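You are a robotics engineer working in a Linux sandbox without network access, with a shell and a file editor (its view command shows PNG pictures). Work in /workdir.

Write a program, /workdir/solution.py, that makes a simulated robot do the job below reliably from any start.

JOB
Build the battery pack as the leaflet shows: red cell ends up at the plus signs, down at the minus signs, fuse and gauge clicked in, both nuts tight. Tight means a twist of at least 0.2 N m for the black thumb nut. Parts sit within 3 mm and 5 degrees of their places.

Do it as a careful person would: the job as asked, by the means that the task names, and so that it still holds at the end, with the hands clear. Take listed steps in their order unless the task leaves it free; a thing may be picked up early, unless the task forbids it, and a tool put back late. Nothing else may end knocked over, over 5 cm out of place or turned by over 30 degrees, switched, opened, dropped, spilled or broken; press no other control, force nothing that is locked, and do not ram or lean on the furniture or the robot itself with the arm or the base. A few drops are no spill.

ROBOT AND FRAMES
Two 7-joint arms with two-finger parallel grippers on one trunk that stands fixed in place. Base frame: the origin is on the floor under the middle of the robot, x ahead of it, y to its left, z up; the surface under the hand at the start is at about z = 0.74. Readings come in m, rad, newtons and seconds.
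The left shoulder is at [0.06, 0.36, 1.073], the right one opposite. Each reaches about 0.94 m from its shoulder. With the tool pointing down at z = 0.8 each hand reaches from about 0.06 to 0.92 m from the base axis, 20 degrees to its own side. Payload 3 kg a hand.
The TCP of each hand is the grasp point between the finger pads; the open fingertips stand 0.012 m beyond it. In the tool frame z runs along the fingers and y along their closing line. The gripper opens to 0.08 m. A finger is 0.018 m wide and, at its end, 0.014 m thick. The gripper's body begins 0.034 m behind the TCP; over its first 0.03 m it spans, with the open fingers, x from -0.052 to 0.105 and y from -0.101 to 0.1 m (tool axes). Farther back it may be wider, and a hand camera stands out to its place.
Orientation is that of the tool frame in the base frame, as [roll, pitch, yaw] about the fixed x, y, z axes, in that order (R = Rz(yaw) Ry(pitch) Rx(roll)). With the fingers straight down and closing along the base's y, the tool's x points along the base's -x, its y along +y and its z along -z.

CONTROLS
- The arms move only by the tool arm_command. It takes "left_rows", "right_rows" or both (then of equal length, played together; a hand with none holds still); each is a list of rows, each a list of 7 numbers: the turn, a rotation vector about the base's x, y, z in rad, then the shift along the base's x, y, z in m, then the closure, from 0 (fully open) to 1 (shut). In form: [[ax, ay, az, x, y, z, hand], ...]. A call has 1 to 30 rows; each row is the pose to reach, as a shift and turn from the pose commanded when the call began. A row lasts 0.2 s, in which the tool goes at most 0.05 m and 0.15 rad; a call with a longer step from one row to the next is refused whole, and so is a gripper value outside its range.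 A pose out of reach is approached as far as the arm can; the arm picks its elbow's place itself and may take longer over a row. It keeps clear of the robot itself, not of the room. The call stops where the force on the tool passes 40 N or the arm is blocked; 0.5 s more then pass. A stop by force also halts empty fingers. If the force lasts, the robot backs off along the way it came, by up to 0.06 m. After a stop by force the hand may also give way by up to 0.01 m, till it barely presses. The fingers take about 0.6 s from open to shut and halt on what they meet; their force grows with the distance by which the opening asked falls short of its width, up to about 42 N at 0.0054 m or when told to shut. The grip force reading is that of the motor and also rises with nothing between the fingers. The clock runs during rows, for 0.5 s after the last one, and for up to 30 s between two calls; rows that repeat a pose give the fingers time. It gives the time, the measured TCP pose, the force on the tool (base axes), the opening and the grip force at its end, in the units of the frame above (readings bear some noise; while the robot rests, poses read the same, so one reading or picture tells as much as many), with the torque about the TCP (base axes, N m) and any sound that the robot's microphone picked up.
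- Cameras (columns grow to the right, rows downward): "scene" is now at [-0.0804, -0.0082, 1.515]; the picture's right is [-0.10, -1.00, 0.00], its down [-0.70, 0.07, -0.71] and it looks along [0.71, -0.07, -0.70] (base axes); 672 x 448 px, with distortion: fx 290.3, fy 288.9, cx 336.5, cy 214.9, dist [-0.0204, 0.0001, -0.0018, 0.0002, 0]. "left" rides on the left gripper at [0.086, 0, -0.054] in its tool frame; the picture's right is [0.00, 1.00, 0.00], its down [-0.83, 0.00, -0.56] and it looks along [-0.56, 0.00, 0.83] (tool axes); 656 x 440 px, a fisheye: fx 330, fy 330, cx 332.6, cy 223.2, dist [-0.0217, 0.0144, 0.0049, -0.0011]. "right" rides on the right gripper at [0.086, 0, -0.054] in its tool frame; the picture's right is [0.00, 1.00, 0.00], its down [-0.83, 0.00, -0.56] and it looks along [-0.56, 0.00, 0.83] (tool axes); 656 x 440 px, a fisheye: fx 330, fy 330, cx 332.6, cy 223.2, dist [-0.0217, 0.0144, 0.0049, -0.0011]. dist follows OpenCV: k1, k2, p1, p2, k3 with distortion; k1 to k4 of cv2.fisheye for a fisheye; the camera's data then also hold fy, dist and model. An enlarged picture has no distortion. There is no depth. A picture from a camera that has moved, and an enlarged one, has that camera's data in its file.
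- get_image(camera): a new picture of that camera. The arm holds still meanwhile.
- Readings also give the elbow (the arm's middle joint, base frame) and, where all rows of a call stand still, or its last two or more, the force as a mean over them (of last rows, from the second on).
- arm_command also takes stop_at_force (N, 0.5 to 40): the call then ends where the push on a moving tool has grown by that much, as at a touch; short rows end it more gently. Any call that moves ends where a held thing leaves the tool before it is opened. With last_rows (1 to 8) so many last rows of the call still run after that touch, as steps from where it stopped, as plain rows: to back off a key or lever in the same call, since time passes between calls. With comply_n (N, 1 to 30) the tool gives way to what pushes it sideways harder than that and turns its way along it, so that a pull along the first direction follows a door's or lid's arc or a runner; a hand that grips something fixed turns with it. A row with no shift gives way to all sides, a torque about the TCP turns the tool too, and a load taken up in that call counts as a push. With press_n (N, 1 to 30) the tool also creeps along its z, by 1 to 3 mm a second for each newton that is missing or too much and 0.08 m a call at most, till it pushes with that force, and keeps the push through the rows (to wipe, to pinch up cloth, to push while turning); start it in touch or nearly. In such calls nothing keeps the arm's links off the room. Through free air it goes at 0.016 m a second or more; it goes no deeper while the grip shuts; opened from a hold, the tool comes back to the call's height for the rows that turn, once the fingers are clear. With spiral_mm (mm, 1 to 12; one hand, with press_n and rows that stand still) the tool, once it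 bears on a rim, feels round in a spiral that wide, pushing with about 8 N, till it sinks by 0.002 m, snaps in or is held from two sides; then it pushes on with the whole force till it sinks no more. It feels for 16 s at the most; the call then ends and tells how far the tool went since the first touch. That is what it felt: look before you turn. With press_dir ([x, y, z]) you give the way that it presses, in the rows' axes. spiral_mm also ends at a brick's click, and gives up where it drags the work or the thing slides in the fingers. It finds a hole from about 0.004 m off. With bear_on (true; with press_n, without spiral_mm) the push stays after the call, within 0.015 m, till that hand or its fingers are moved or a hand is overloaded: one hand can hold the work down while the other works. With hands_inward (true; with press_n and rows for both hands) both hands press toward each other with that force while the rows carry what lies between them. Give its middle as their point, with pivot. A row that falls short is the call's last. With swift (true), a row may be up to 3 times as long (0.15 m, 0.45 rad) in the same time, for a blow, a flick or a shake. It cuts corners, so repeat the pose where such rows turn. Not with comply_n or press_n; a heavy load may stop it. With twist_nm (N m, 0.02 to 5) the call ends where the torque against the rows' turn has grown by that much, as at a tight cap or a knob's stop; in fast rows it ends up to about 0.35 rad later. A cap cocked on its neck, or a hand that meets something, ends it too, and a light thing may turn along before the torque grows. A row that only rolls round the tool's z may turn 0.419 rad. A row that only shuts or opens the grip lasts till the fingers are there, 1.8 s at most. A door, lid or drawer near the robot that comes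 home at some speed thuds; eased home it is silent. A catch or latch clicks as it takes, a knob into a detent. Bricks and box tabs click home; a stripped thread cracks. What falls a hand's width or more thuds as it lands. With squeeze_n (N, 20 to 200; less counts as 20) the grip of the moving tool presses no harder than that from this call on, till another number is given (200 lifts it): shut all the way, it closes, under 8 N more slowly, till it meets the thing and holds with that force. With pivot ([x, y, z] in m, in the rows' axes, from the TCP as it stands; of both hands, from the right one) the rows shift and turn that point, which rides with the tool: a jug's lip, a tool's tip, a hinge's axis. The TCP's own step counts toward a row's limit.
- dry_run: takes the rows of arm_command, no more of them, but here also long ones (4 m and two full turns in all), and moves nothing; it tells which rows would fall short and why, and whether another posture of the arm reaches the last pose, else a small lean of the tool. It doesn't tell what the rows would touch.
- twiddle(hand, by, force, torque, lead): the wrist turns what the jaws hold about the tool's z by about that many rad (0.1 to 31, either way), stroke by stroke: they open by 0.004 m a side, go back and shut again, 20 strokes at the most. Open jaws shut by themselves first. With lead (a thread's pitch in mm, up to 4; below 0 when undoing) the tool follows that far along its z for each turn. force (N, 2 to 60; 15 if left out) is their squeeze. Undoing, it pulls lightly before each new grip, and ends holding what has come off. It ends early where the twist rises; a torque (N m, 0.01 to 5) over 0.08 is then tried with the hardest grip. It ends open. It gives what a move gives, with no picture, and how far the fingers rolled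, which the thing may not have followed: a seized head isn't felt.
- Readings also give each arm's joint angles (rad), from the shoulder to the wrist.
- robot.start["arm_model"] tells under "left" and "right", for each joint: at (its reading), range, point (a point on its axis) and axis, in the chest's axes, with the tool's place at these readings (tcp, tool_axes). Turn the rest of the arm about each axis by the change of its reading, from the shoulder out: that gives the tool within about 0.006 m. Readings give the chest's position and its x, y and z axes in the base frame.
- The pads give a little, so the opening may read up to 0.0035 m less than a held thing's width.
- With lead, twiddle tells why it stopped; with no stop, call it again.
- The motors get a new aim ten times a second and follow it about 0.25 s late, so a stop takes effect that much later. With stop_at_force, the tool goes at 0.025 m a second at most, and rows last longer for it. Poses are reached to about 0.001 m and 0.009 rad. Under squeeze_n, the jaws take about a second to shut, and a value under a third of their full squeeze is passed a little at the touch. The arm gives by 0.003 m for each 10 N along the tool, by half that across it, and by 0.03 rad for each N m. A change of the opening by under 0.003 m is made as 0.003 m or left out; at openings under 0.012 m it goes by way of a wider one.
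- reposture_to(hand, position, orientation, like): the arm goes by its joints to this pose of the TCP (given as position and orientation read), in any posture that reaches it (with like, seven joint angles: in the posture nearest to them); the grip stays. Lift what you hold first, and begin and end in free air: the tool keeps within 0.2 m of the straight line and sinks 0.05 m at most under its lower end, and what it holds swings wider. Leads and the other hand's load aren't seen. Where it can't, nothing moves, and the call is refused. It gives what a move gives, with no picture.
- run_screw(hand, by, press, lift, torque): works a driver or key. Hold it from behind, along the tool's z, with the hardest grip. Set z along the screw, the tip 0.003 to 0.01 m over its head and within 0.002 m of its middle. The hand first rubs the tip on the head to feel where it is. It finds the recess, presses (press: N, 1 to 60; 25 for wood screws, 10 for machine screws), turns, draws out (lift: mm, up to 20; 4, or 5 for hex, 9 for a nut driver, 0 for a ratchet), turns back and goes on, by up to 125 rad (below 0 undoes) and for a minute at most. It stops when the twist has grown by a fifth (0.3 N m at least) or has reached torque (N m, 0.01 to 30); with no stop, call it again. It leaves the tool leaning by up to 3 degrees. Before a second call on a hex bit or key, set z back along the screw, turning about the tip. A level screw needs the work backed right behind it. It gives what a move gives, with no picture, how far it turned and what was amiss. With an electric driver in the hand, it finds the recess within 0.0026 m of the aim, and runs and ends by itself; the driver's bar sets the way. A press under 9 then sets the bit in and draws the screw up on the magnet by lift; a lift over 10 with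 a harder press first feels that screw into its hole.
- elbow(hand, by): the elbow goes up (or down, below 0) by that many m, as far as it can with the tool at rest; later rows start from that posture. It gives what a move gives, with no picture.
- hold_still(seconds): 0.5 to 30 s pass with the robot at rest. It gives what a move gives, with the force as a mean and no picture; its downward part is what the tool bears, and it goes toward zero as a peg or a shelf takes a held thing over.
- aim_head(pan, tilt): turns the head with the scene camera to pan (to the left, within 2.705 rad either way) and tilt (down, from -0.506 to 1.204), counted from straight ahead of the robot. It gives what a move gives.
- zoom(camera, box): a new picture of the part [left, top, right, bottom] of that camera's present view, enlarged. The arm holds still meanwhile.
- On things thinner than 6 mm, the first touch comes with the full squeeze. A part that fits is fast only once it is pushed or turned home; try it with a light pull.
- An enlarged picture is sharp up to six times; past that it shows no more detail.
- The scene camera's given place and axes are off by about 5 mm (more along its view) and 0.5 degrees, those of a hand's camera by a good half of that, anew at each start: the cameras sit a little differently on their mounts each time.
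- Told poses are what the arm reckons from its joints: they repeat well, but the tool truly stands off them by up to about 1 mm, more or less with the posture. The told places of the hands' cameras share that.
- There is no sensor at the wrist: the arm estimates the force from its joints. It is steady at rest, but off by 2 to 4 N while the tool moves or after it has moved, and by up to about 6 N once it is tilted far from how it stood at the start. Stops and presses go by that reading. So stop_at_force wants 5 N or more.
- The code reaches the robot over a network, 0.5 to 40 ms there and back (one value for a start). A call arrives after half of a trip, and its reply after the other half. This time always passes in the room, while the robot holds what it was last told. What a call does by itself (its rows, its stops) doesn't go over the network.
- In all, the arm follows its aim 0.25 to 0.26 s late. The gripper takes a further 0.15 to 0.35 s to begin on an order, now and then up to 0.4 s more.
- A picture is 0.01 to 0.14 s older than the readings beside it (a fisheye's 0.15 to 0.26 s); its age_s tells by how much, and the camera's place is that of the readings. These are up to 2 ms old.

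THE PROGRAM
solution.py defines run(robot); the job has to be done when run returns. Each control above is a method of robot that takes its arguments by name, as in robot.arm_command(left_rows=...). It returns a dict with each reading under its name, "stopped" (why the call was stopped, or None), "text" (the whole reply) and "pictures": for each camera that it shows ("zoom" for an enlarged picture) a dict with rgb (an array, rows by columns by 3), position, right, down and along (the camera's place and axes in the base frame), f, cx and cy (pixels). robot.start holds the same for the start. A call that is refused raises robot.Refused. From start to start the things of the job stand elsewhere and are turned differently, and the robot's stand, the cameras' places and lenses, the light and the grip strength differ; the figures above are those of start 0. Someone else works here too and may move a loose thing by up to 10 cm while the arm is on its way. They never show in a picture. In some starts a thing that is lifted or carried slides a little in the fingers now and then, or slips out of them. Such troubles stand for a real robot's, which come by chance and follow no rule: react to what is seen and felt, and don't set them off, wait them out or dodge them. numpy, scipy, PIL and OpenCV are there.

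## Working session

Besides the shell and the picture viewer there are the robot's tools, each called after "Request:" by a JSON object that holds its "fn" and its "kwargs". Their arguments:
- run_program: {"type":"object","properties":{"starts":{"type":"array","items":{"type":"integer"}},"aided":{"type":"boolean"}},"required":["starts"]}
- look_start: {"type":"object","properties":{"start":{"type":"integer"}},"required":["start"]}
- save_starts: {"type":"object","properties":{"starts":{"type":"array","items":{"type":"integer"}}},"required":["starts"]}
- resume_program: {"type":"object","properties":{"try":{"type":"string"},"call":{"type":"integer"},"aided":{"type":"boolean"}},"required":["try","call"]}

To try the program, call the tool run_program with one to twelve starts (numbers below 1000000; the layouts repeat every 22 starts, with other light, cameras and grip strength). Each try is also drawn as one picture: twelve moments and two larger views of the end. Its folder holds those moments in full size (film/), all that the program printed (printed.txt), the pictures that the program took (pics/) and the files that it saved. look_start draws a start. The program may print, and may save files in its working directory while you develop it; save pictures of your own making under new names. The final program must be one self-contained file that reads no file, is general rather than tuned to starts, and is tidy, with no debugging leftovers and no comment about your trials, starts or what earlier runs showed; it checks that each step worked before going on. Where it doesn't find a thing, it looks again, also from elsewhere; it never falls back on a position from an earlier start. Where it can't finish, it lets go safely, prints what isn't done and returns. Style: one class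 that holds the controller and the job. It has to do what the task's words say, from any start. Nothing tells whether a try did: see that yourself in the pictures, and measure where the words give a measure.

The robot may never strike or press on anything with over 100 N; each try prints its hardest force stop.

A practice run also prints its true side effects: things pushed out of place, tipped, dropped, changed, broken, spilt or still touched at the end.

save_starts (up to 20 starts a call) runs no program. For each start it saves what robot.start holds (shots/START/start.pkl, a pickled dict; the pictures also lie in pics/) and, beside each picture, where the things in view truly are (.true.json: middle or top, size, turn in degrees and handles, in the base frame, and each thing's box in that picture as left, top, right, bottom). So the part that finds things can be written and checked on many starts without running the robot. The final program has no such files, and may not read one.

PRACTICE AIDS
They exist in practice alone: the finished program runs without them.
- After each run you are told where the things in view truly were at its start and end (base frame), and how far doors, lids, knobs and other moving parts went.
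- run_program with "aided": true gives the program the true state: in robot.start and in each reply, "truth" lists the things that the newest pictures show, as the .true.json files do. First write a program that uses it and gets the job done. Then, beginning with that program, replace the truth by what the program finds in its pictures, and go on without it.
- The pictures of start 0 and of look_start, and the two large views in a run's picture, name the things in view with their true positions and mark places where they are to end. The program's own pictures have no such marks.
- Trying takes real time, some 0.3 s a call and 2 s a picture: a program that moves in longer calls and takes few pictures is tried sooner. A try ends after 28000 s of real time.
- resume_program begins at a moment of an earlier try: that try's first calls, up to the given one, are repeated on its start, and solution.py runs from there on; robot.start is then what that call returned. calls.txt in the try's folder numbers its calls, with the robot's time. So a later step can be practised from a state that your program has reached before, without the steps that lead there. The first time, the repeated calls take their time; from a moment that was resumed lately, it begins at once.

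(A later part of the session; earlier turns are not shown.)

```bash
cd /workdir; cat src/c_robot.py src/d_vision.py
```

```text
class PackBuilder:
    """Finds the kit with the hand cameras, plans grips round what stands in the way, and builds the pack."""

    SIDES = {"left": 1, "right": -1}
    OTHER = {"left": "right", "right": "left"}
    CORNER, CELLS = np.array([0.2, -0.95]), (1050, 1700)    # the relief's corner, and its cells of 1 mm

    def __init__(self, robot):
        self.robot, self.now = robot, robot.start
        self.models = make_models()
        self.kinds = make_kinds(self.models)
        self.finger = shape([(solid, ANY, None) for solid in FINGER])
        self.palm = shape([(solid, ANY, None) for solid in PALM[:1]], spacing=50)
        self.finger_skin = skin([solid * MM for solid in FINGER], 4.5 * MM)
        self.palm_skin = np.vstack([skin([solid * MM for solid in PALM[:4]], 10 * MM),
                                    skin([solid * MM for solid in PALM[4:]], 25 * MM)])
        for kind, facts in self.kinds.items():
            self.prepare(kind, facts)
        self.aim = {hand: self.tool(hand) for hand in self.SIDES}
        self.closure = dict.fromkeys(self.SIDES, 0.0)
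        self.lens = {hand: robot.start["pictures"][hand] for hand in self.SIDES}
        self.mount = {hand: inverse(self.tool(hand)) @ self.told_pose(self.lens[hand]) for hand in self.SIDES}
        self.skew = {hand: pose() for hand in self.SIDES}
        self.arrivals = dict.fromkeys(self.SIDES, 1)
        self.held = dict.fromkeys(self.SIDES)
        self.holder, self.scenery, self.parts, self.mat_colour = None, [], [], {}

    def prepare(self, kind, facts):
        """Keeps the grips in which the hand clears the part itself, and notes the part's measures."""
        model = self.models[kind]
        ways = dict(grips=facts["firm"] + facts.get("weak", []), snatches=facts.get("rough"))
        for name in (name for name in ways if ways[name]):
            frames, widths, costs = map(np.array, zip(*ways[name]))
            points = carry(frames, self.palm_skin[self.palm_skin[:, 2] > -0.06])
            clear = np.all([(points @ planes[:, :3].T + planes[:, 3]).max(2).min(1) > 3 * MM
                            for planes in model["planes"][:2]], 0)
            facts[name] = dict(frames=frames[clear], widths=widths[clear], costs=costs[clear],
                               weak=np.flatnonzero(clear) >= len(facts["firm"]))
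        facts["spins"] = spun(np.arange(facts["turns"]) * 360 / facts["turns"])
        facts["skin"] = skin([corners[::1 + len(corners) // 24] for corners in model["corners"]], 10 * MM)
        facts["middle"] = (model["extent"].min(0) + model["extent"].max(0)) / 2
        facts["radius"] = np.linalg.norm(model["extent"] - facts["middle"], axis=1).max()

    # ------------------------------------------------------------ the robot

    def call(self, control, **arguments):
        reply = getattr(self.robot, control)(**arguments)
        if "left_position" in reply:
            self.now = reply
        return reply

    def tool(self, hand):
        return pose(self.now[hand + "_position"], Rotation.from_euler("xyz", self.now[hand + "_orientation"]).as_matrix())

    def opening(self, hand):
        return self.now[hand + "_width"]

    def force(self, hand):
        return np.array(self.now[hand + "_ft_force"])

    def shoulder(self, hand):
        return np.array([0.06, 0.36 * self.SIDES[hand], 1.073])

    def rows(self, hand, poses):
        start = self.aim[hand]
        return [[*map(float, turn_of(goal[:3, :3] @ start[:3, :3].T)), *map(float, goal[:3, 3] - start[:3, 3]),
                 self.closure[hand]] for goal in poses]

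    def play(self, hand, poses, **options):
        """Takes the tool through these poses, one a row; returns why it was stopped, or None."""
        poses = list(poses)
        while poses:
            turned = np.linalg.norm(turn_of(np.array(poses[:30])[:, :3, :3] @ self.aim[hand][:3, :3].T), axis=1)
            count = max(1, np.argmax(np.append(turned > 2.8, True)))
            reply = self.call("arm_command", **{hand + "_rows": self.rows(hand, poses[:count])}, **options)
            self.aim[hand], poses = poses[count - 1], poses[count:]
            miss = inverse(self.aim[hand]) @ self.tool(hand)
            give = (3 + np.linalg.norm(self.force(hand))) * MM
            if reply["stopped"] or "press_n" in options or np.linalg.norm(miss[:3, 3]) > give \
                    or np.linalg.norm(turn_of(miss)) > 0.04:
                self.aim[hand], self.arrivals[hand] = self.tool(hand), 0 if "press_n" in options else 2
            if reply["stopped"] and self.held[hand] and "left the tool" in reply["stopped"]:
                raise RuntimeError(f"the {self.held[hand][0]['kind']} slipped out of the fingers")
            if reply["stopped"]:
                return reply["stopped"]
        return None

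    def settle(self, hand):
        """In free air the readings scatter about the commanded pose, so their mean tells where that is."""
        self.arrivals[hand] += 1
        miss = inverse(self.aim[hand]) @ self.tool(hand)
        share = 1 / self.arrivals[hand]
        self.aim[hand] = self.aim[hand] @ pose(share * miss[:3, 3], turn(share * turn_of(miss)))

    def straight(self, start, goal, step=0.04):
        """The poses of a straight move."""
        shift, angle = goal[:3, 3] - start[:3, 3], turn_of(goal[:3, :3] @ start[:3, :3].T)
        count = int(max(np.linalg.norm(shift) / step, np.linalg.norm(angle) / 0.13)) + 1
        shares = np.arange(1, count + 1)[:, None] / count
        return list(pose(start[:3, 3] + shares * shift, turn(shares * angle) @ start[:3, :3]))

    def glide(self, hand, goal, step=0.04, rest=0, **options):
        return self.play(hand, self.straight(self.aim[hand], goal, step) + [goal] * rest, **options)

    def set_jaws(self, hand, opening):
        self.closure[hand] = float(np.clip(1 - opening / 0.08, 0, 1))
        self.play(hand, [self.aim[hand]])

    @staticmethod
    def told_pose(picture):
        left, _, right = np.linalg.svd(np.array([picture["right"], picture["down"], picture["along"]]).T)
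        return pose(picture["position"], left @ right)

    def eye(self, hand, tools):
        return tools @ self.mount[hand] @ self.skew[hand]

    def snap(self, hand, point, radius):
        """An undistorted picture of what lies within radius of point."""
        lens, local = self.lens[hand], carry(inverse(self.eye(hand, self.tool(hand))), point)
        size = np.array(lens["rgb"].shape[1::-1], float)
        centre = [lens["cx"], lens["cy"]] + lens["f"] * unit(local[:2]) * np.arccos(unit(local)[2])
        half = np.clip(lens["f"] * np.arctan(radius / np.linalg.norm(local)), 45, size[1] / 2 - 1)
        centre = np.clip(centre, half, size - half)
        picture = self.call("zoom", camera=hand, box=[*map(float, centre - half), *map(float, centre + half)])
        return self.view_of(hand, picture["pictures"]["zoom"])

    def view_of(self, hand, picture):
        told, tool = self.told_pose(picture), self.tool(hand)
        fingers = [(self.finger, tool @ side @ pose(Y * self.opening(hand) / 2)) for side in spun([0, 180])]
        return dict(hand=hand, told=told, pose=told @ self.skew[hand], tool=tool, f=picture["f"],
                    centre=np.array([picture["cx"], picture["cy"]]), screens=fingers + [(self.palm, tool)],
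                    log=np.log(picture["rgb"].astype(np.float32) + 12))

    # ------------------------------------------------------------ reach and clearance

    def strain(self, hand, tools, margin=6 * MM):
        """How ill the arm takes each of these tool poses with its elbow up; infinite if it can't."""
        along = tools[:, :3, 2]
        flange = tools[:, :3, 3] - 0.207 * along - self.shoulder(hand)
        offset = 0 * along
        for _ in range(4):
            wrist = flange - 0.088 * offset
            span, outward = np.linalg.norm(wrist, axis=1), unit(wrist * [1, 1, 0])
            pitch = (np.arccos(np.clip((span ** 2 + 0.0476) / (0.7856 * span), -1, 1))
                     - np.arcsin(wrist[:, 2] / span) + 0.2116)
            forearm = outward * np.cos(pitch)[:, None] - np.outer(np.sin(pitch), Z)
            normal, hinge = np.cross(Z, outward), np.cross(forearm, along)
            bend = (hinge * normal).sum(1)
            hinge = unit(hinge * np.sign(bend)[:, None] + 0.15 * normal)
            offset = unit(np.cross(along, hinge))
        spare = 0.7194 - np.linalg.norm(flange - 0.088 * offset, axis=1)
        roll = np.arccos(np.clip((hinge * normal).sum(1), -1, 1))
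        twist = np.arctan2(-(offset * tools[:, :3, 1]).sum(1), -(offset * tools[:, :3, 0]).sum(1))
        twist = wrapped(twist + self.SIDES[hand] * 45 * DEG)
        cost = (np.maximum(0, (22 * MM - spare) / (16 * MM)) ** 2 + 0.5 * (roll / (60 * DEG)) ** 2
                + 0.3 * (twist / (150 * DEG)) ** 4)
        return np.where((spare > margin) & (bend > -0.3) & (roll < 70 * DEG) & (abs(twist) < 152 * DEG), cost, np.inf)

    def raise_relief(self, heights, model, place):
        """Raises the heights to the top of a model."""
        for corners in model["corners"]:
            corners = carry(place, corners)
            planes = np.unique(ConvexHull(corners).equations.round(5), axis=0)
            planes[:, 3] -= 0.5 * MM * np.linalg.norm(planes[:, :2], axis=1)
            low = np.clip((corners[:, :2].min(0) - self.CORNER) / MM - 1, 0, self.CELLS).astype(int)
            high = np.clip((corners[:, :2].max(0) - self.CORNER) / MM + 3, 0, self.CELLS).astype(int)
            x, y = (self.CORNER[k] + MM * np.arange(low[k], high[k]) for k in (0, 1))
            top, bottom = np.full((len(x), len(y)), np.inf), np.full((len(x), len(y)), -np.inf)
            for a, b, c, d in planes:
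                level = -(a * x[:, None] + b * y + d) / (c if abs(c) > 1e-6 else 1e-6)
                top, bottom = (top, np.maximum(bottom, level)) if c < -1e-6 else (np.minimum(top, level), bottom)
            patch = heights[low[0]:high[0], low[1]:high[1]]
            patch[:] = np.maximum(patch, np.where(top >= bottom, np.minimum(top, corners[:, 2].max()), 0))

    def relief(self, without=(), extra=()):
        """Maps of the height of all that stands on the table, widened by nothing, 1, 5 and 14 mm."""
        heights = self.ground.copy()
        for model, place in [(self.models[part["kind"]], part["place"]) for part in self.parts
                             if not any(part is other for other in without)] + list(extra):
            self.raise_relief(heights, model, place)
        return {reach: cv2.dilate(heights, cv2.getStructuringElement(cv2.MORPH_ELLIPSE, (2 * reach + 1,) * 2))
                for reach in (0, 1, 5, 14)}

    def height(self, heights, points):
        index = np.clip((points[..., :2] - self.CORNER) / MM + 0.5, 0, np.subtract(self.CELLS, 1)).astype(int)
        return heights[index[..., 0], index[..., 1]]

    def gap(self, heights, frames, points):
        """For each frame, the least height of these points in it over a map."""
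        world = carry(frames, points)
        return (world[..., 2] - self.height(heights, world)).min(-1)

    def finger_points(self, openings):
        one = self.finger_skin + np.multiply.outer(openings, Y / 2)[..., None, :]
        return np.concatenate([one, one * [1, -1, 1]], -2)

    def crowding(self, relief, tools, openings):
        """How near the hand comes to things at each of these poses; infinite if it touches them."""
        cost = np.zeros(len(tools))
        for chunk in np.array_split(np.arange(len(tools)), len(tools) // 500 + 1):
            for palm, reach, least, price in ((False, 1, 0.2, np.inf), (True, 5, 2, np.inf), (False, 5, 0, 0.7),
                                              (True, 14, 6, 0.5)):
                chunk = chunk[np.isfinite(cost[chunk])]
                points = self.palm_skin if palm else self.finger_points(openings[chunk])
                cost[chunk[self.gap(relief[reach], tools[chunk], points) < least * MM]] += price
        return cost

    # ------------------------------------------------------------ moving through the room

    def route(self, hand, goal, relief, opening, start=None):
        """Poses that lead up from the start, over all that is in the way and down to the goal; None if none do."""
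        start = self.aim[hand] if start is None else start
        points = np.vstack([self.finger_points(opening), self.palm_skin])
        if self.held[hand]:
            part, grip = self.held[hand]
            points = np.vstack([points, carry(inverse(grip), self.kinds[part["kind"]]["skin"])])
        swings, yaws = zip(*map(swing_and_yaw, (start, goal)))
        middles = [np.arctan2(*(end[:3, 3] - self.shoulder(hand))[1::-1]) - self.SIDES[hand] * 45 * DEG
                   for end in (start, goal)]
        yaws = [middle + wrapped(yaw - middle) for yaw, middle in zip(yaws, middles)]
        share = np.linspace(0, 1, 61)
        bump = np.minimum(1, 4 * np.minimum(share, 1 - share))
        near = np.linalg.norm(goal[:2, 3] - start[:2, 3]) < 0.05 and abs(yaws[1] - yaws[0]) < 0.5
        for pull, righting in ((0, 0), (0.04, 0), (0.09, 0), (0.09, 0.7), (0.16, 0), (0.16, 0.7), (0.25, 0.7)):
            places = start[:3, 3] + np.outer(share, goal[:3, 3] - start[:3, 3])
            places += (pull * bump)[:, None] * unit((self.shoulder(hand) - places) * [1, 0.5, 0])
            swing = (swings[0] + np.outer(share, swings[1] - swings[0])) * (1 - righting * bump)[:, None]
            path = pose(places, attitude(swing, yaws[0] + share * (yaws[1] - yaws[0])))
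            lift = 10 * MM - self.gap(relief[14], path, points)
            if not near:
                lift = np.maximum(lift, MAT_TOP + 0.075 - carry(path, points)[..., 2].min(1))
            path[:, 2, 3] = self.envelope(share, places[:, 2] + np.maximum(lift, 0))
            if path[:, 2, 3].max() < max(start[2, 3], goal[2, 3], 0.97) + 0.03 \
                    and np.isfinite(self.strain(hand, path[2:-2], 2 * MM)).all():
                steps = np.maximum(np.linalg.norm(np.diff(path[:, :3, 3], axis=0), axis=1) / 0.042, np.linalg.norm(
                    turn_of(path[1:, :3, :3] @ path[:-1, :3, :3].transpose(0, 2, 1)), axis=1) / 0.13)
                length = np.append(0, np.cumsum(steps + 1e-6))
                marks = np.interp(np.linspace(0, length[-1], int(length[-1]) + 2)[1:], length, np.arange(61))
                index = np.minimum(marks.astype(int), 59)
                over = [nudged(path[k], (mark - k) * np.append(path[k + 1, :3, 3] - path[k, :3, 3], turn_of(
                    path[k + 1, :3, :3] @ path[k, :3, :3].T))) for k, mark in zip(index, marks)]
                up = self.straight(start, path[0]) + [path[0]] if path[0, 2, 3] > start[2, 3] + MM else []
                down = [path[-1]] + self.straight(path[-1], goal) if path[-1, 2, 3] > goal[2, 3] + MM else []
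                return up + over + down
        return None

    @staticmethod
    def envelope(share, heights):
        """The lowest arch that lies over all the heights."""
        hull = ConvexHull(np.stack([np.append(share, [0, 1]), np.append(heights, [0, 0])], 1))
        index = np.sort(hull.vertices[hull.vertices < len(share)])
        return np.interp(share, share[index], heights[index])

    def home(self, hand):
        return pose((0.42, 0.42 * self.SIDES[hand], 1.03), DOWN)

    def retire(self, hand):
        if np.linalg.norm(self.aim[hand] - self.home(hand)) > 0.05:
            self.travel(hand, self.home(hand))

    def travel(self, hand, goal, opening=None):
        """Moves a hand, and what it holds, to a pose in free air; the other hand gets out of the way first."""
        if np.linalg.norm(goal - self.home(hand)) > 1e-6:
            self.retire(self.OTHER[hand])
        relief = self.relief([self.held[hand][0]] if self.held[hand] else [])
        widest = max(self.opening(hand), opening or 0)
        poses = self.route(hand, goal, relief, widest)
        if poses is None:
            legs = [self.route(hand, self.home(hand), relief, widest),
                    self.route(hand, goal, relief, widest, self.home(hand))]
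            if None in legs:
                raise RuntimeError(f"no way for the {hand} hand")
            poses = legs[0] + legs[1]
        if opening is not None:
            self.closure[hand] = float(np.clip(1 - opening / 0.08, 0, 1))
        stop = self.play(hand, poses + [goal] * 2)
        if stop:
            raise RuntimeError(f"the {hand} hand was stopped on its way: {stop}")
        if np.linalg.norm(self.tool(hand)[:3, 3] - goal[:3, 3]) > 12 * MM:
            raise RuntimeError(f"the {hand} hand fell short")
        self.settle(hand)

    def viewpoints(self, hand, point, distance, relief):
        """Tool poses from which the hand's camera looks at a point, with their costs."""
        yaw, pitch = (grid.ravel() for grid in np.meshgrid(np.arange(-180, 180, 15) * DEG,
                                                           np.arange(-24, 33, 8) * DEG))
        tools = pose(axes=turn(np.outer(yaw, Z)) @ turn(np.outer(-pitch, Y)) @ DOWN)
        eyes = self.eye(hand, tools)
        tools = shifted(tools, point - distance * unit(eyes[:, :3, 2] - 0.12 * eyes[:, :3, 1]) - eyes[:, :3, 3])
        cost = self.strain(hand, tools, 10 * MM)
        points = np.vstack([self.finger_points(0.08), self.palm_skin])
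        lowest = carry(tools, points)[..., 2].min(1)
        cost[(self.gap(relief[14], tools, points) < 15 * MM) | (lowest < MAT_TOP + 0.075)] = np.inf
        turned = np.linalg.norm(turn_of(tools[:, :3, :3] @ self.aim[hand][:3, :3].T), axis=1)
        return tools, cost + 0.15 * turned

    def look_from(self, hand, point, radius, distance, sight):
        """A picture of a point, seen as nearly along sight as the arm allows; None if it can't be seen."""
        tools, cost = self.viewpoints(hand, point, distance, self.relief())
        cost += 6 * np.linalg.norm(unit(point - self.eye(hand, tools)[:, :3, 3]) - unit(np.array(sight)), axis=1)
        if not np.isfinite(cost.min()):
            return None
        self.travel(hand, tools[cost.argmin()], 0.08)
        return self.snap(hand, point, radius)

    # ------------------------------------------------------------ fitting models to pictures

    @staticmethod
    def pixels(view, points):
        local = carry(inverse(view["pose"]), points)
        return local[..., :2] / np.maximum(local[..., 2:], 1e-3) * view["f"] + view["centre"]

    @staticmethod
    def crossings(planes, eye, points):
        """Where the rays from the eye (0) through the points (1) enter and leave a convex solid."""
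        slope = (points - eye) @ planes[:, :3].T
        reach = -(planes[:, :3] @ eye + planes[:, 3] + 0.06 * MM) / np.where(abs(slope) < 1e-12, 1e-12, slope)
        return (np.where(slope <= -1e-12, reach, -np.inf).max(1),
                np.where(slope > -1e-12, reach, np.inf).min(1))

    def outline(self, model, place, view, others=(), least=0.0):
        """The model's edge samples that the view shows, with their pixels, normals and colour mixes.

        Details narrower than least, or than a few pixels, are left out."""
        eye = carry(inverse(place), view["pose"][:3, 3])
        scale = view["f"] / np.linalg.norm(eye)
        sight = unit(eye - model["point"])
        one, two = (sight * model["face1"]).sum(1), (sight * model["face2"]).sum(1)
        on_rim = (one * two <= 0) & (model["rim"] >= 0)
        mix = np.where(on_rim, model["rim"], np.where(np.minimum(one, two) > 0.2, model["crease"], -1))
        index = np.flatnonzero((mix >= 0) & (model["girth"] > max(least, 3 / scale)))
        points, mix, shown = model["point"][index], mix[index], np.ones(len(index), bool)
        for planes in model["planes"]:
            enter, leave = self.crossings(planes, eye, points)
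            shown &= (enter >= leave) | (enter >= 1) | (leave <= 0)
            mix[(enter < leave) & (enter >= 1) & on_rim[index]] = ANY
        world, own = carry(place, points), shown.copy()
        for other, where in [*others, *view["screens"]]:
            back = inverse(where)
            for planes in other["planes"]:
                enter, leave = self.crossings(planes, carry(back, view["pose"][:3, 3]), carry(back, world))
                shown &= (enter >= leave) | (enter >= 0.99) | (leave <= 0)
        pixel = self.pixels(view, world)
        along = self.pixels(view, carry(place, points + MM * model["tangent"][index])) - pixel
        outward = self.pixels(view, carry(place, points + 0.1 * MM * unit(model["out"][index]))) - pixel
        normal = unit(along[:, ::-1] * [1, -1])
        normal *= np.sign((normal * outward).sum(1))[:, None]
        shown &= ((pixel > 3) & (pixel < np.array(view["log"].shape[1::-1]) - 4)).all(1)
        weight = model["weight"][index] * np.minimum(1, np.linalg.norm(along, axis=1) / (scale * MM)) ** 2
        return dict(point=points[shown], pixel=pixel[shown], normal=normal[shown], mix=mix[shown],
                    weight=weight[shown], scale=scale, seen=weight[shown].sum() / (weight[own].sum() + 1e-9))

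    @staticmethod
    def seek_edges(view, line, reach):
        """Adds to each sample the three best edges within reach pixels along its normal."""
        steps = np.arange(-int(reach) - 3, int(reach) + 4)
        along = line["normal"][:, ::-1] * [1, -1]
        profile = 0
        for aside in (-1.5, 0, 1.5):
            at = ((line["pixel"] + aside * along)[:, None] + steps[:, None] * line["normal"][:, None])
            at = at.astype(np.float32)
            profile = profile + cv2.remap(view["log"], at[..., 0], at[..., 1], cv2.INTER_LINEAR,
                                          borderMode=cv2.BORDER_REPLICATE) / 3
        fall = -ndimage.gaussian_filter1d(profile, 1.0, axis=1, order=1, mode="nearest")
        plain = np.linalg.norm(ndimage.gaussian_filter1d(np.exp(profile), 1.0, axis=1, order=1, mode="nearest"),
                               axis=2)
        strength = np.where((line["mix"] == ANY)[:, None], 0.6 * np.linalg.norm(fall, axis=2),
                            np.einsum("nsc,nc->ns", fall, MIXES[line["mix"]]))
        peak = np.zeros_like(strength)
        peak[:, 2:-2] = np.where((strength >= ndimage.maximum_filter1d(strength, 3, axis=1))
                                 & (strength > 0.02), strength, 0)[:, 2:-2]
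        rows = np.arange(len(peak))[:, None]
        best = np.argsort(-peak, axis=1)[:, :3]
        value = peak[rows, best]
        best = np.clip(best, 2, len(steps) - 3)
        best += np.argmax([plain[rows, best + k] for k in (-1, 0, 1)], axis=0) - 1
        before, here, after = (plain[rows, best + k] for k in (-1, 0, 1))
        offset = np.clip(0.5 * (after - before) / np.maximum(2 * here - before - after, 1e-6), -1, 1)
        line["found"] = np.where(value > 0.25 * value[:, :1], steps[best] + offset, np.inf)
        line["trust"] = np.minimum(1, value / 0.06)

    def adjust(self, scene, spread, reaches, start=None):
        """Finds the numbers for which the (model, place, view, others) of scene(numbers) match their pictures.

        spread tells how far each number may be from zero, reaches how far edges are sought in each round.
        Returns the numbers and the share of the expected edges that was found."""
        numbers = np.zeros(len(spread)) if start is None else np.array(start, float)
        share = 0.0
        for reach in reaches:
            lines = [self.outline(*sight, least=0.7 * reach) for sight in scene(numbers)]
            used = [k for k, line in enumerate(lines) if len(line["point"]) > 3]
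            if not used:
                return numbers, 0.0
            for k, sight in enumerate(scene(numbers)):
                if k in used:
                    self.seek_edges(sight[2], lines[k], max(2.5, max(reach, 0.35 * MM) * lines[k]["scale"]))
            found, trust, weight = (np.concatenate([lines[k][name] for k in used])
                                    for name in ("found", "trust", "weight"))
            scale = np.concatenate([np.full(len(lines[k]["point"]), lines[k]["scale"]) for k in used])

            def offsets(values):
                sights = scene(values)
                return np.concatenate([((self.pixels(sights[k][2], carry(sights[k][1], lines[k]["point"]))
                                         - lines[k]["pixel"]) * lines[k]["normal"]).sum(1) for k in used])

            origin = numbers
            slopes = np.stack([offsets(origin + 1e-5 * axis) / 1e-5 for axis in np.eye(len(spread))], 1)
            rows = np.arange(len(found))
            for tightness in (1.2, 1.0, 0.8, 0.6, 0.5):
                limit = np.maximum(1.6, tightness * reach * scale)
                misses = np.clip(found - (slopes @ (numbers - origin))[:, None], -1e3, 1e3)
                votes = trust * np.maximum(0, 1 - (misses / limit[:, None]) ** 2) ** 2
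                choice = votes.argmax(1)
                miss, vote = misses[rows, choice], votes[rows, choice]
                weighted = slopes.T * (vote * weight / (0.6 * limit) ** 2)
                numbers = numbers + np.linalg.solve(weighted @ slopes + np.diag(1 / np.square(spread)),
                                                    weighted @ miss - numbers / np.square(spread))
            votes = trust * np.maximum(0, 1 - (misses / np.maximum(limit, 0.35 * MM * scale)[:, None]) ** 2) ** 2
            share = votes.max(1) @ weight / weight.sum()
        return numbers, share

    def fit(self, model, place, views, others=(), spread=(8, 8, 2, 3, 3, 10), reach=3, about=None, finest=0.3):
        """Refines a model's place from pictures; spread is in mm and degrees, reach in mm.

        Returns the place with the share of the model's edges that was found."""
        reaches = [r * MM for r in (6, 4, 3, 2, 1.4, 1, 0.6, 0.4, 0.3) if finest <= r <= reach]
        change, share = self.adjust(
            lambda values: [(model, nudged(place, values, about), view, others) for view in views],
            spreads(spread), reaches)
        return nudged(place, change, about), share

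    def search(self, model, rest, view, spots, yaws, blur, others=()):
        """Scores a model at each spot by the picture's edges; returns the scores and the best place at each."""
        scale = view["f"] / np.linalg.norm(spots.mean(0) - view["pose"][:3, 3])
        sigma = max(0.8, blur * scale)
        smooth = cv2.GaussianBlur(view["log"], (0, 0), sigma)
        slopes = np.stack([cv2.Sobel(smooth, cv2.CV_32F, *axis) for axis in ((1, 0), (0, 1))], 2) * sigma / 8
        size = np.array(smooth.shape[1::-1])
        scores, places = np.zeros(len(spots)), pose(spots)
        tiles = np.unique((spots[:, :2] - spots[:, :2].min(0)) // 0.07, axis=0, return_inverse=True)[1].ravel()
        for tile in range(tiles.max() + 1):
            index = np.flatnonzero(tiles == tile)
            middle = spots[index].mean(0)
            for turned in spun(yaws) @ rest:
                line = self.outline(model, shifted(turned, middle), view, others, 2 * blur)
                if line["weight"].sum() < 6:
                    continue
                total = np.cumsum(line["weight"])
                some = np.searchsorted(total, np.linspace(0, total[-1], 91)[:-1] + 1e-6)
                pixel = self.pixels(view, spots[index, None] + carry(turned, line["point"][some]))
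                column, row = np.clip(pixel + 0.5, 0, size - 1).astype(int).transpose(2, 0, 1)
                fall = -np.einsum("snkc,nk->snc", slopes[row, column], line["normal"][some])
                strength = np.where(line["mix"][some] == ANY, 0.4 * np.linalg.norm(fall, axis=2),
                                    np.einsum("snc,nc->sn", fall, MIXES[line["mix"][some]]))
                score = np.tanh(strength / 0.12).mean(1)
                better = score > scores[index]
                scores[index[better]] = score[better]
                places[index[better], :3, :3] = turned[:3, :3]
        return scores, places
```

```bash
cd /workdir; cat src/e_survey.py src/f_plan.py
```

```text
    # ------------------------------------------------------------ finding the kit

    def spot(self, x, y, z=0.0):
        """A frame at this place, given in mm in the holder's frame."""
        return self.holder @ pose(np.multiply((x, y, z), MM))

    def lay_out(self):
        """Sets the things that stay in place by the holder's place, and maps their heights."""
        self.scenery = [(self.models[name], self.holder) for name in ("holder", "rails")]
        self.scenery += [(self.models["stand"], self.spot(*FUSE_STAND))]
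        self.scenery += [(self.models["foam"], self.spot(*at)) for at in FOAMS]
        self.floor = np.full(self.CELLS, self.holder[2, 3] - 8 * MM, np.float32)
        self.raise_relief(self.floor, self.models["mat"], self.holder)
        self.ground = self.floor.copy()
        for model, place in self.scenery + [self.leaflet]:
            self.raise_relief(self.ground, model, place)

    def find_holder(self):
        self.ground = np.full(self.CELLS, MAT_TOP + 0.12, np.float32)
        model = self.models["holder"]
        for hand, x, y in (("right", 0.75, -0.05), ("left", 0.75, 0.15), ("right", 0.75, -0.3), ("right", 0.55, 0)):
            self.travel(hand, pose((x - 0.19, y, 1.05), DOWN), 0.08)
            view = self.snap(hand, np.array([x, y, MAT_TOP]), 0.3)
            grid = np.mgrid[x - 0.18:x + 0.18:0.003, y - 0.24:y + 0.24:0.003, MAT_TOP:1].reshape(3, -1).T
            scores, places = self.search(model, pose(), view, grid, [-90], 2 * MM)
            place, share = self.fit(model, places[scores.argmax()], [view], spread=(8, 8, 5, 0.5, 0.5, 5), reach=6)
            if share > 0.55:
                self.holder = place
                self.leaflet = (shape([(np.vstack([oblong(600, 200, 0, (0, 250)), oblong(600, 150, 320, (0, 275))]),
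                                        ANY, None)], spacing=50), shifted(place, -8 * MM * Z))
                return self.lay_out()
        raise RuntimeError("the holder was not found")

    def calibrate(self, hand):
        """Finds how the hand's camera truly sits, from pictures of the holder all round."""
        model, centre, seen = self.models["holder"], pose(0.05 * Z), []
        for sight in [(1, 0, -0.8), (0.3, 1, -1), (0, 0, -1), (0.3, -1, -1)][::-self.SIDES[hand]]:
            view = self.look_from(hand, self.spot(0, 0, 45)[:3, 3], 0.1, 0.24, sight)
            if view:
                place, _ = self.fit(model, self.holder, [view], spread=(8, 8, 8, 1, 1, 2), reach=6)
                place, share = self.fit(model, place, [view], spread=(4, 4, 4, 1, 1, 1), reach=4)
                if share > 0.6:
                    seen.append((view["told"], inverse(view["pose"]) @ place @ centre))
        if len(seen) < 2:
            raise RuntimeError(f"the {hand} camera does not show the holder")
        square = shifted(spun(-90), (*self.holder[:2, 3], MAT_TOP))

        def misses(values):
            back, skew = inverse(nudged(square, values[:6]) @ centre), nudged(pose(), values[6:])
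            errors = [back @ told @ skew @ found for told, found in seen]
            return np.concatenate([np.append(error[:3, 3] / (0.3 * MM), turn_of(error) / (0.1 * DEG)) for error in errors]
                                  + [values / spreads((10, 10, 0.5, 0.05, 0.05, 0.1, 2.5, 2.5, 2.5, 0.3, 0.3, 0.3))])

        values = least_squares(misses, np.zeros(12), loss="soft_l1", f_scale=2, x_scale=MM).x
        self.holder, self.skew[hand] = nudged(square, values[:6]), nudged(pose(), values[6:])
        self.lay_out()

    def find_leaflet(self, views):
        """Finds the card that stands behind the mat, so that the hands can keep off it."""
        model, best = self.models["leaflet"], 0.5
        spots = carry(self.holder, np.mgrid[-150:150:4, 140:260:4, -6:-5].reshape(3, -1).T * MM)
        for view in views:
            scores, places = self.search(model, spun(-90), view, spots, np.arange(-14, 15, 2), 3 * MM)
            place, share = self.fit(model, places[scores.argmax()], views, spread=(8, 8, 1, 1, 1, 3), reach=6)
            if share > best:
                best, self.leaflet = share, (model, place)
        self.lay_out()

    def colour_at(self, view, points):
        pixel = self.pixels(view, points).reshape(-1, 1, 2).astype(np.float32)
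        return cv2.remap(view["log"], pixel, None, cv2.INTER_LINEAR, borderValue=(np.nan,) * 3).reshape(-1, 3)

    def tinted(self, view, colour):
        """The picture's pixels that have a colour (mix, least value, share), judged against the mat's."""
        colours = self.colour_at(view, carry(self.holder, np.mgrid[-370:370:6, -180:130:6, 0:1].reshape(3, -1).T * MM))
        colours = colours[np.isfinite(colours[:, 0])]
        if len(colours) > 1000 or view["hand"] not in self.mat_colour:
            self.mat_colour[view["hand"]] = np.median(colours, 0)
        return np.float32((view["log"] - self.mat_colour[view["hand"]]) @ np.float32(colour[0]) > colour[1])

    def footprint(self, view, items):
        """The picture's pixels that these (model, place) cover."""
        mask = np.zeros(view["log"].shape[:2], np.uint8)
        for model, place in items:
            for corners in model["corners"]:
                points = carry(place, corners)
                if carry(inverse(view["pose"]), points)[:, 2].min() > 0.01:
                    cv2.fillConvexPoly(mask, cv2.convexHull(self.pixels(view, points).round().astype(np.int32)), 1)
        return mask

    def around(self, point, but=None, reach=0.17):
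        """The (model, place) of the things near a point."""
        items = self.scenery + [(self.models[part["kind"]], part["place"]) for part in self.parts if part is not but]
        return [item for item in items if np.linalg.norm(item[1][:2, 3] - point[:2]) < reach]

    def guesses(self, kind, view, but=None):
        """Places at which a picture may show a part of this kind."""
        model, facts, guesses = self.models[kind], self.kinds[kind], []
        known = [(self.models[part["kind"]], part["place"]) for part in self.parts if part is not but]
        colour = facts["colours"][0]
        mask = self.tinted(view, colour) * (1 - self.footprint(view, view["screens"] + known + self.scenery[:1]))
        step = 4 * MM if facts["radius"] > 0.05 else 2 * MM
        eye = view["pose"][:3, 3]
        grid = np.mgrid[eye[0] - 0.4:eye[0] + 0.4:step, eye[1] - 0.4:eye[1] + 0.4:step, 0:1].reshape(3, -1).T
        grid = grid[(carry(inverse(self.holder), grid)[:, 1] > -0.23) & (self.height(self.ground, grid) < MAT_TOP + 0.03)]
        grid[:, 2] = self.height(self.floor, grid)
        for rest in facts["rests"]:
            if kind == "cell":
                guesses += [self.spot(*at, 32.5) @ rest for at in FOAMS]
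            extent = carry(rest, model["extent"])
            spots, width = grid - extent[:, 2].min() * Z, np.ptp(extent, axis=0)[:2].min()
            dense = cv2.blur(mask, (int(width * view["f"] / (eye[2] - MAT_TOP)) + 1,) * 2)
            pixel = self.pixels(view, spots + carry(rest, facts["middle"])[2] * Z)
            spots = spots[ndimage.map_coordinates(dense, pixel.T[::-1], order=0) > colour[2]]
            if not len(spots):
                continue
            arc = 360 / facts["turns"] if abs(rest[2, 2]) > 0.5 else 360
            yaws = [0] if arc < 20 else np.arange(0, arc, min(12, 1.5 * step / facts["radius"] / DEG))
            scores, places = self.search(model, rest, view, spots, yaws, 0.6 * step, known)
            for _ in range(facts["count"] + 2):
                if scores.max() < 0.25:
                    break
                place = places[scores.argmax()]
                guesses.append(place)
                if kind in ("hood", "board"):
                    guesses.append(place @ spun(180))
                scores[np.linalg.norm(spots - place[:3, 3], axis=1) < 0.6 * width] = 0
        return [guess for guess in guesses if abs(self.pixels(view, guess[:3, 3]) / mask.shape[::-1] - 0.5).max() < 0.55]

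    def examine(self, kind, place, views, but=None, reach=4, coloured=True):
        """Fits a part that is at rest to the pictures; returns its place and how well it matches."""
        model, facts = self.models[kind], self.kinds[kind]
        others = self.around(place[:3, 3], but)
        rise, tilt = (0.05, 0.05) if facts["radius"] < 0.05 and len(views) == 1 else (3, 6)
        yaw = 0.01 if kind == "cell" and abs(place[2, 2]) > 0.9 else 8
        place, share = self.fit(model, place, views, others, (6, 6, rise, tilt, tilt, yaw), reach,
                                finest=0.6 if kind == "nut" else 0.3)
        top = carry(place, model["extent"])[:, 2].max()
        taller = [(other, where) for other, where in others if carry(where, other["extent"])[:, 2].max() > top]
        inside = [self.footprint(view, [(model, place)]) * (1 - self.footprint(view, taller + view["screens"]))
                  for view in views]
        fill = min(sum((self.tinted(view, colour) * mask).sum() for view, mask in zip(views, inside)) / colour[2]
                   for colour in facts["colours"]) / (1 + sum(mask.sum() for mask in inside))
        seen = max(self.outline(model, place, view, others)["seen"] for view in views)
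        if seen < 0.3 or kind == "cell" and not self.right_way_round(place, views[0]):
            return place, 0.0
        return place, share * min(1, fill if coloured else 1) * min(1, 0.5 + 0.7 * seen)

    def right_way_round(self, place, view):
        """Whether the end of a cell that faces the camera is red just if it should be."""
        end = np.sign(carry(inverse(place), view["pose"][:3, 3])[2])
        colours = self.colour_at(view, carry(place, circle(11.4, 32.2 * end) * MM))
        return abs(place[2, 2]) < 0.9 or (np.median(colours @ MIXES[RED]) > 0.25) == (end > 0)

    def clashes(self, kind, place, but=None):
        """Whether a part at this place would lie inside another thing."""
        points = carry(place, np.vstack([self.kinds[kind]["skin"], self.kinds[kind]["middle"]]))
        for model, where in self.around(place[:3, 3], but):
            local = carry(inverse(where), points)
            if model is not self.models["foam"] and any(
                    ((local @ planes[:, :3].T + planes[:, 3]).max(1) < -3 * MM).any() for planes in model["planes"]):
                return True
        return any(part["kind"] == kind and np.linalg.norm(part["place"][:3, 3] - place[:3, 3]) < 0.015
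                   for part in self.parts if part is not but)

    def missing(self):
        return [kind for kind, facts in self.kinds.items()
                if sum(part["kind"] == kind for part in self.parts) < facts["count"]]

    def middle(self, kind, place):
        return carry(place, self.kinds[kind]["middle"])

    def look(self, point, radius, distance, sight):
        """A picture of a point by the hand on its side, or else by the other."""
        for hand in sorted(self.SIDES, key=lambda hand: -self.SIDES[hand] * point[1]):
            view = None if self.held[hand] else self.look_from(hand, point, radius, distance, sight)
            if view:
                return view
        return None

    def study(self, kind, place, but=None):
        """Looks closely from two sides; returns how the part lies there and how well that matches."""
        facts, middle = self.kinds[kind], self.middle(kind, place)
        views = [self.look(middle, facts["radius"] + 0.02, 0.2, (0.45, side, -1)) for side in (0.55, -0.55)]
        views = [view for view in views if view]
        if not views:
            return place, 0.0
        guesses = [place] + [guess for view in views for guess in self.guesses(kind, view, but)]
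        best = max((self.examine(kind, guess, views, but) for guess in guesses), key=lambda finding: finding[1])
        if kind == "gauge":
            body = best[0] @ pose(6.5 * MM * Z)
            guesses = [nudged(best[0], np.append(0 * X, X * roll * DEG), body) @ half
                       for roll in (0, 90, 180, 270) for half in spun([0, 180])]
            best = max([best] + [self.examine(kind, guess, views, but, 2) for guess in guesses],
                       key=lambda finding: finding[1])
        return best

    def scan(self, views):
        """Adds the missing parts that these pictures show; small and doubtful ones get a closer look."""
        findings = {kind: [] for kind in self.missing()}
        for kind, found in findings.items():
            for view in sorted(views, key=lambda view: -self.tinted(view, self.kinds[kind]["colours"][0]).sum()):
                if kind in self.missing():
                    reach = 6 if self.kinds[kind]["radius"] > 0.05 else 3
                    found += [self.examine(kind, guess, [view], reach=reach) for guess in self.guesses(kind, view)]
                    found.sort(key=lambda finding: -finding[1])
                    self.admit(kind, found, 0.8)
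            self.admit(kind, found, 0.57)
        for kind, found in findings.items():
            tried = []
            for place, match in found:
                middle = self.middle(kind, place)
                if match > 0.2 and len(tried) < 3 and kind in self.missing() and not self.clashes(kind, place) \
                        and all(np.linalg.norm(middle - other) > 0.02 for other in tried):
                    tried.append(middle)
                    self.admit(kind, [self.study(kind, place)], 0.45, studied=True)

    def admit(self, kind, findings, least, studied=False):
        for place, match in findings if studied or kind not in ("fuse", "gauge") else []:
            if match > least and kind in self.missing() and not self.clashes(kind, place):
                self.parts.append(dict(kind=kind, place=place, built=False, match=match, failed=[]))

    def survey(self):
        self.find_holder()
        views = []
        for hand, columns in (("right", (120, 380)), ("left", (-100, -310))):
            self.calibrate(hand)
            for column, y in ((0, 80), (1, 80), (1, -95), (0, -95)):
                views.append(self.look_from(hand, self.spot(columns[column], y, 10)[:3, 3], 0.18, 0.32, (0.3, 0, -1)))
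        self.find_leaflet([view for view in views[::4] if view])
        self.scan([view for view in views if view])
        self.seek(self.holder[:3, 3])

    def seek(self, point):
        """Looks for what is missing from ever other places, beginning over this point."""
        stations = [self.spot(x, y)[:3, 3] for x in range(-420, 500, 180) for y in (110, -30, -170)]
        stations.sort(key=lambda station: np.linalg.norm(station - point))
        looks = [(point, (0.3, side, -1)) for side in (0, 0.6, -0.6)]
        for point, sight in looks + [(station, (0.1, side, -1)) for side in (0, 0.5) for station in stations]:
            if self.missing():
                self.scan([view for view in [self.look(point, 0.15, 0.28, sight)] if view])

    # ------------------------------------------------------------ planning hops

    def handling(self, kind, grips, places, relief, rise=0.05):
        """What it costs to hold a part at each place, and the tool's pose there, by hand, place and grip."""
        tools = places[:, None, None] @ self.kinds[kind]["spins"] @ grips["frames"][:, None]
        cost = np.full((2,) + tools.shape[:3], np.inf)
        down = tools[..., 2, 2] < -0.55
        for side, hand in enumerate(self.SIDES):
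            cost[side][down] = np.maximum(*(self.strain(hand, shifted(tools[down], up * Z)) for up in (0, rise)))
        some = np.isfinite(cost).any(0)
        openings = np.broadcast_to(grips["widths"][:, None] + PLAY, some.shape)
        cost[:, some] += self.crowding(relief, tools[some], openings[some])
        place, grip = np.indices(tools.shape[:2])
        return cost.min(-1), tools[place, grip, cost.argmin(-1)]

    def taking(self, part, grips, relief):
        """Like handling, where the part lies; what has failed before costs more."""
        cost, tools = self.handling(part["kind"], grips, part["place"][None], relief)
        for tool in part["failed"]:
            cost += 2 * np.exp(-np.linalg.norm(tools - tool, axis=(-2, -1)) / 0.3)
        return cost + grips["costs"], tools

    def clearings(self, kind, rests, relief):
        """Free places on the mat where a part can be set down, resting in one of these ways."""
        facts = self.kinds[kind]
        turns = self.holder @ spun(np.arange(0, 360 / facts["turns"], 30))
        level = np.uint8(abs(relief[0] - self.holder[2, 3]) < 1.5 * MM)
        spots = carry(self.holder, np.mgrid[-360:361:10, -170:121:10, 0:1].reshape(3, -1).T * MM)
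        room = self.height(cv2.distanceTransform(level, cv2.DIST_L2, 5), spots) * MM
        score = np.minimum(room, facts["radius"] + 0.04) - 0.12 * np.linalg.norm(spots[:, :2] - (0.62, 0), axis=1)
        chosen = []
        for _ in range(8):
            chosen.append(spots[score.argmax()])
            score[np.linalg.norm(spots - chosen[-1], axis=1) < 0.06] = -1
        places = np.concatenate([
            pose(np.array(chosen)[:, None] - carry(rest, self.models[kind]["extent"])[:, 2].min() * Z,
                 (turns @ rest)[:, :3, :3]).reshape(-1, 4, 4) for rest in rests])
        on_mat = (self.height(self.floor, carry(places, facts["skin"])) > self.holder[2, 3] - 2 * MM).all(1)
        return places[on_mat & (self.gap(relief[14], places, facts["skin"]) > -1.5 * MM)]

    def nests(self, kind, relief):
        """Places in the foam blocks or the fuse's stand where a part stays upright, each with a cost."""
        if kind == "fuse":
            return [(self.spot(*FUSE_STAND) @ pose(-4 * MM * Z, turn(X * tilt * DEG)) @ pose(7 * MM * Z), abs(tilt) / 4)
                    for tilt in (0, 3, -3, 6, -6)]
        facts = self.kinds[kind]
        empty = [at for at in FOAMS if self.height(relief[14], self.spot(*at)[:3, 3]) < self.holder[2, 3] + 0.024]
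        return [(self.spot(*at, z) @ turned @ rest, 0) for (z, rest), at, turned
                in product(facts.get("nests", ()), empty, spun(np.arange(0, 360 / facts["turns"], 30)))]

    def plan(self, part, goals, penalties=0.0, aside=None):
        """The best next hop of a part on its way to one of the goals; None if there is no way.

        With aside, which tells the places that may be used, the hop ends on a stage in any case."""
        kind, facts, relief = part["kind"], self.kinds[part["kind"]], self.relief([part])
        grips = facts["grips"]
        first, takes = self.taking(part, grips, relief)
        rough = "rough" in facts and first.min() > 2 * HOP
        ends, puts = self.handling(kind, grips, goals, relief, 0.07)
        ends += np.reshape(penalties, (-1, 1)) + np.where(grips["weak"], np.inf, 0)
        purposes = ["goal"] * len(goals)
        if aside or (first + ends).min() > HOP:
            clearings = self.clearings(kind, facts.get("stands", facts["rests"]), relief)
            stages, prices = map(np.array, zip(*[(place, 0) for place in clearings] + self.nests(kind, relief)))
            nests = np.arange(len(stages)) >= len(clearings)
            stops, rests = self.handling(kind, grips, stages, relief)
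            onward = np.full((len(stages), 1), np.inf)
            for _ in range(3):
                ending = np.concatenate([ends, stops + onward], 1).min(1, keepdims=True)
                onward = (HOP + prices + (stops + grips["costs"] + ending).min((0, 2)))[:, None]
            if aside:
                onward = np.where(aside(stages)[:, None], np.minimum(onward, 30), np.inf)
            if rough:
                grips, onward[nests] = facts["snatches"], np.inf
                first, takes = self.taking(part, grips, relief)
                stops, rests = self.handling(kind, grips, stages, relief)
            direct = not (aside or rough)
            purposes = purposes * direct + ["nest" if nest else "stage" for nest in nests]
            ends = np.concatenate([ends] * direct + [stops + onward], 1)
            puts = np.concatenate([puts] * direct + [rests], 1)
        total = first + ends
        if not np.isfinite(total).any():
            return None
        side, place, grip = np.unravel_index(total.argmin(), total.shape)
        take, put = takes[side, 0, grip], puts[side, place, grip]
        return dict(part=part, hand=list(self.SIDES)[side], width=grips["widths"][grip], rough=rough, cost=total.min(),
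                    take=take, place=put @ inverse(take) @ part["place"], purpose=purposes[place])
```

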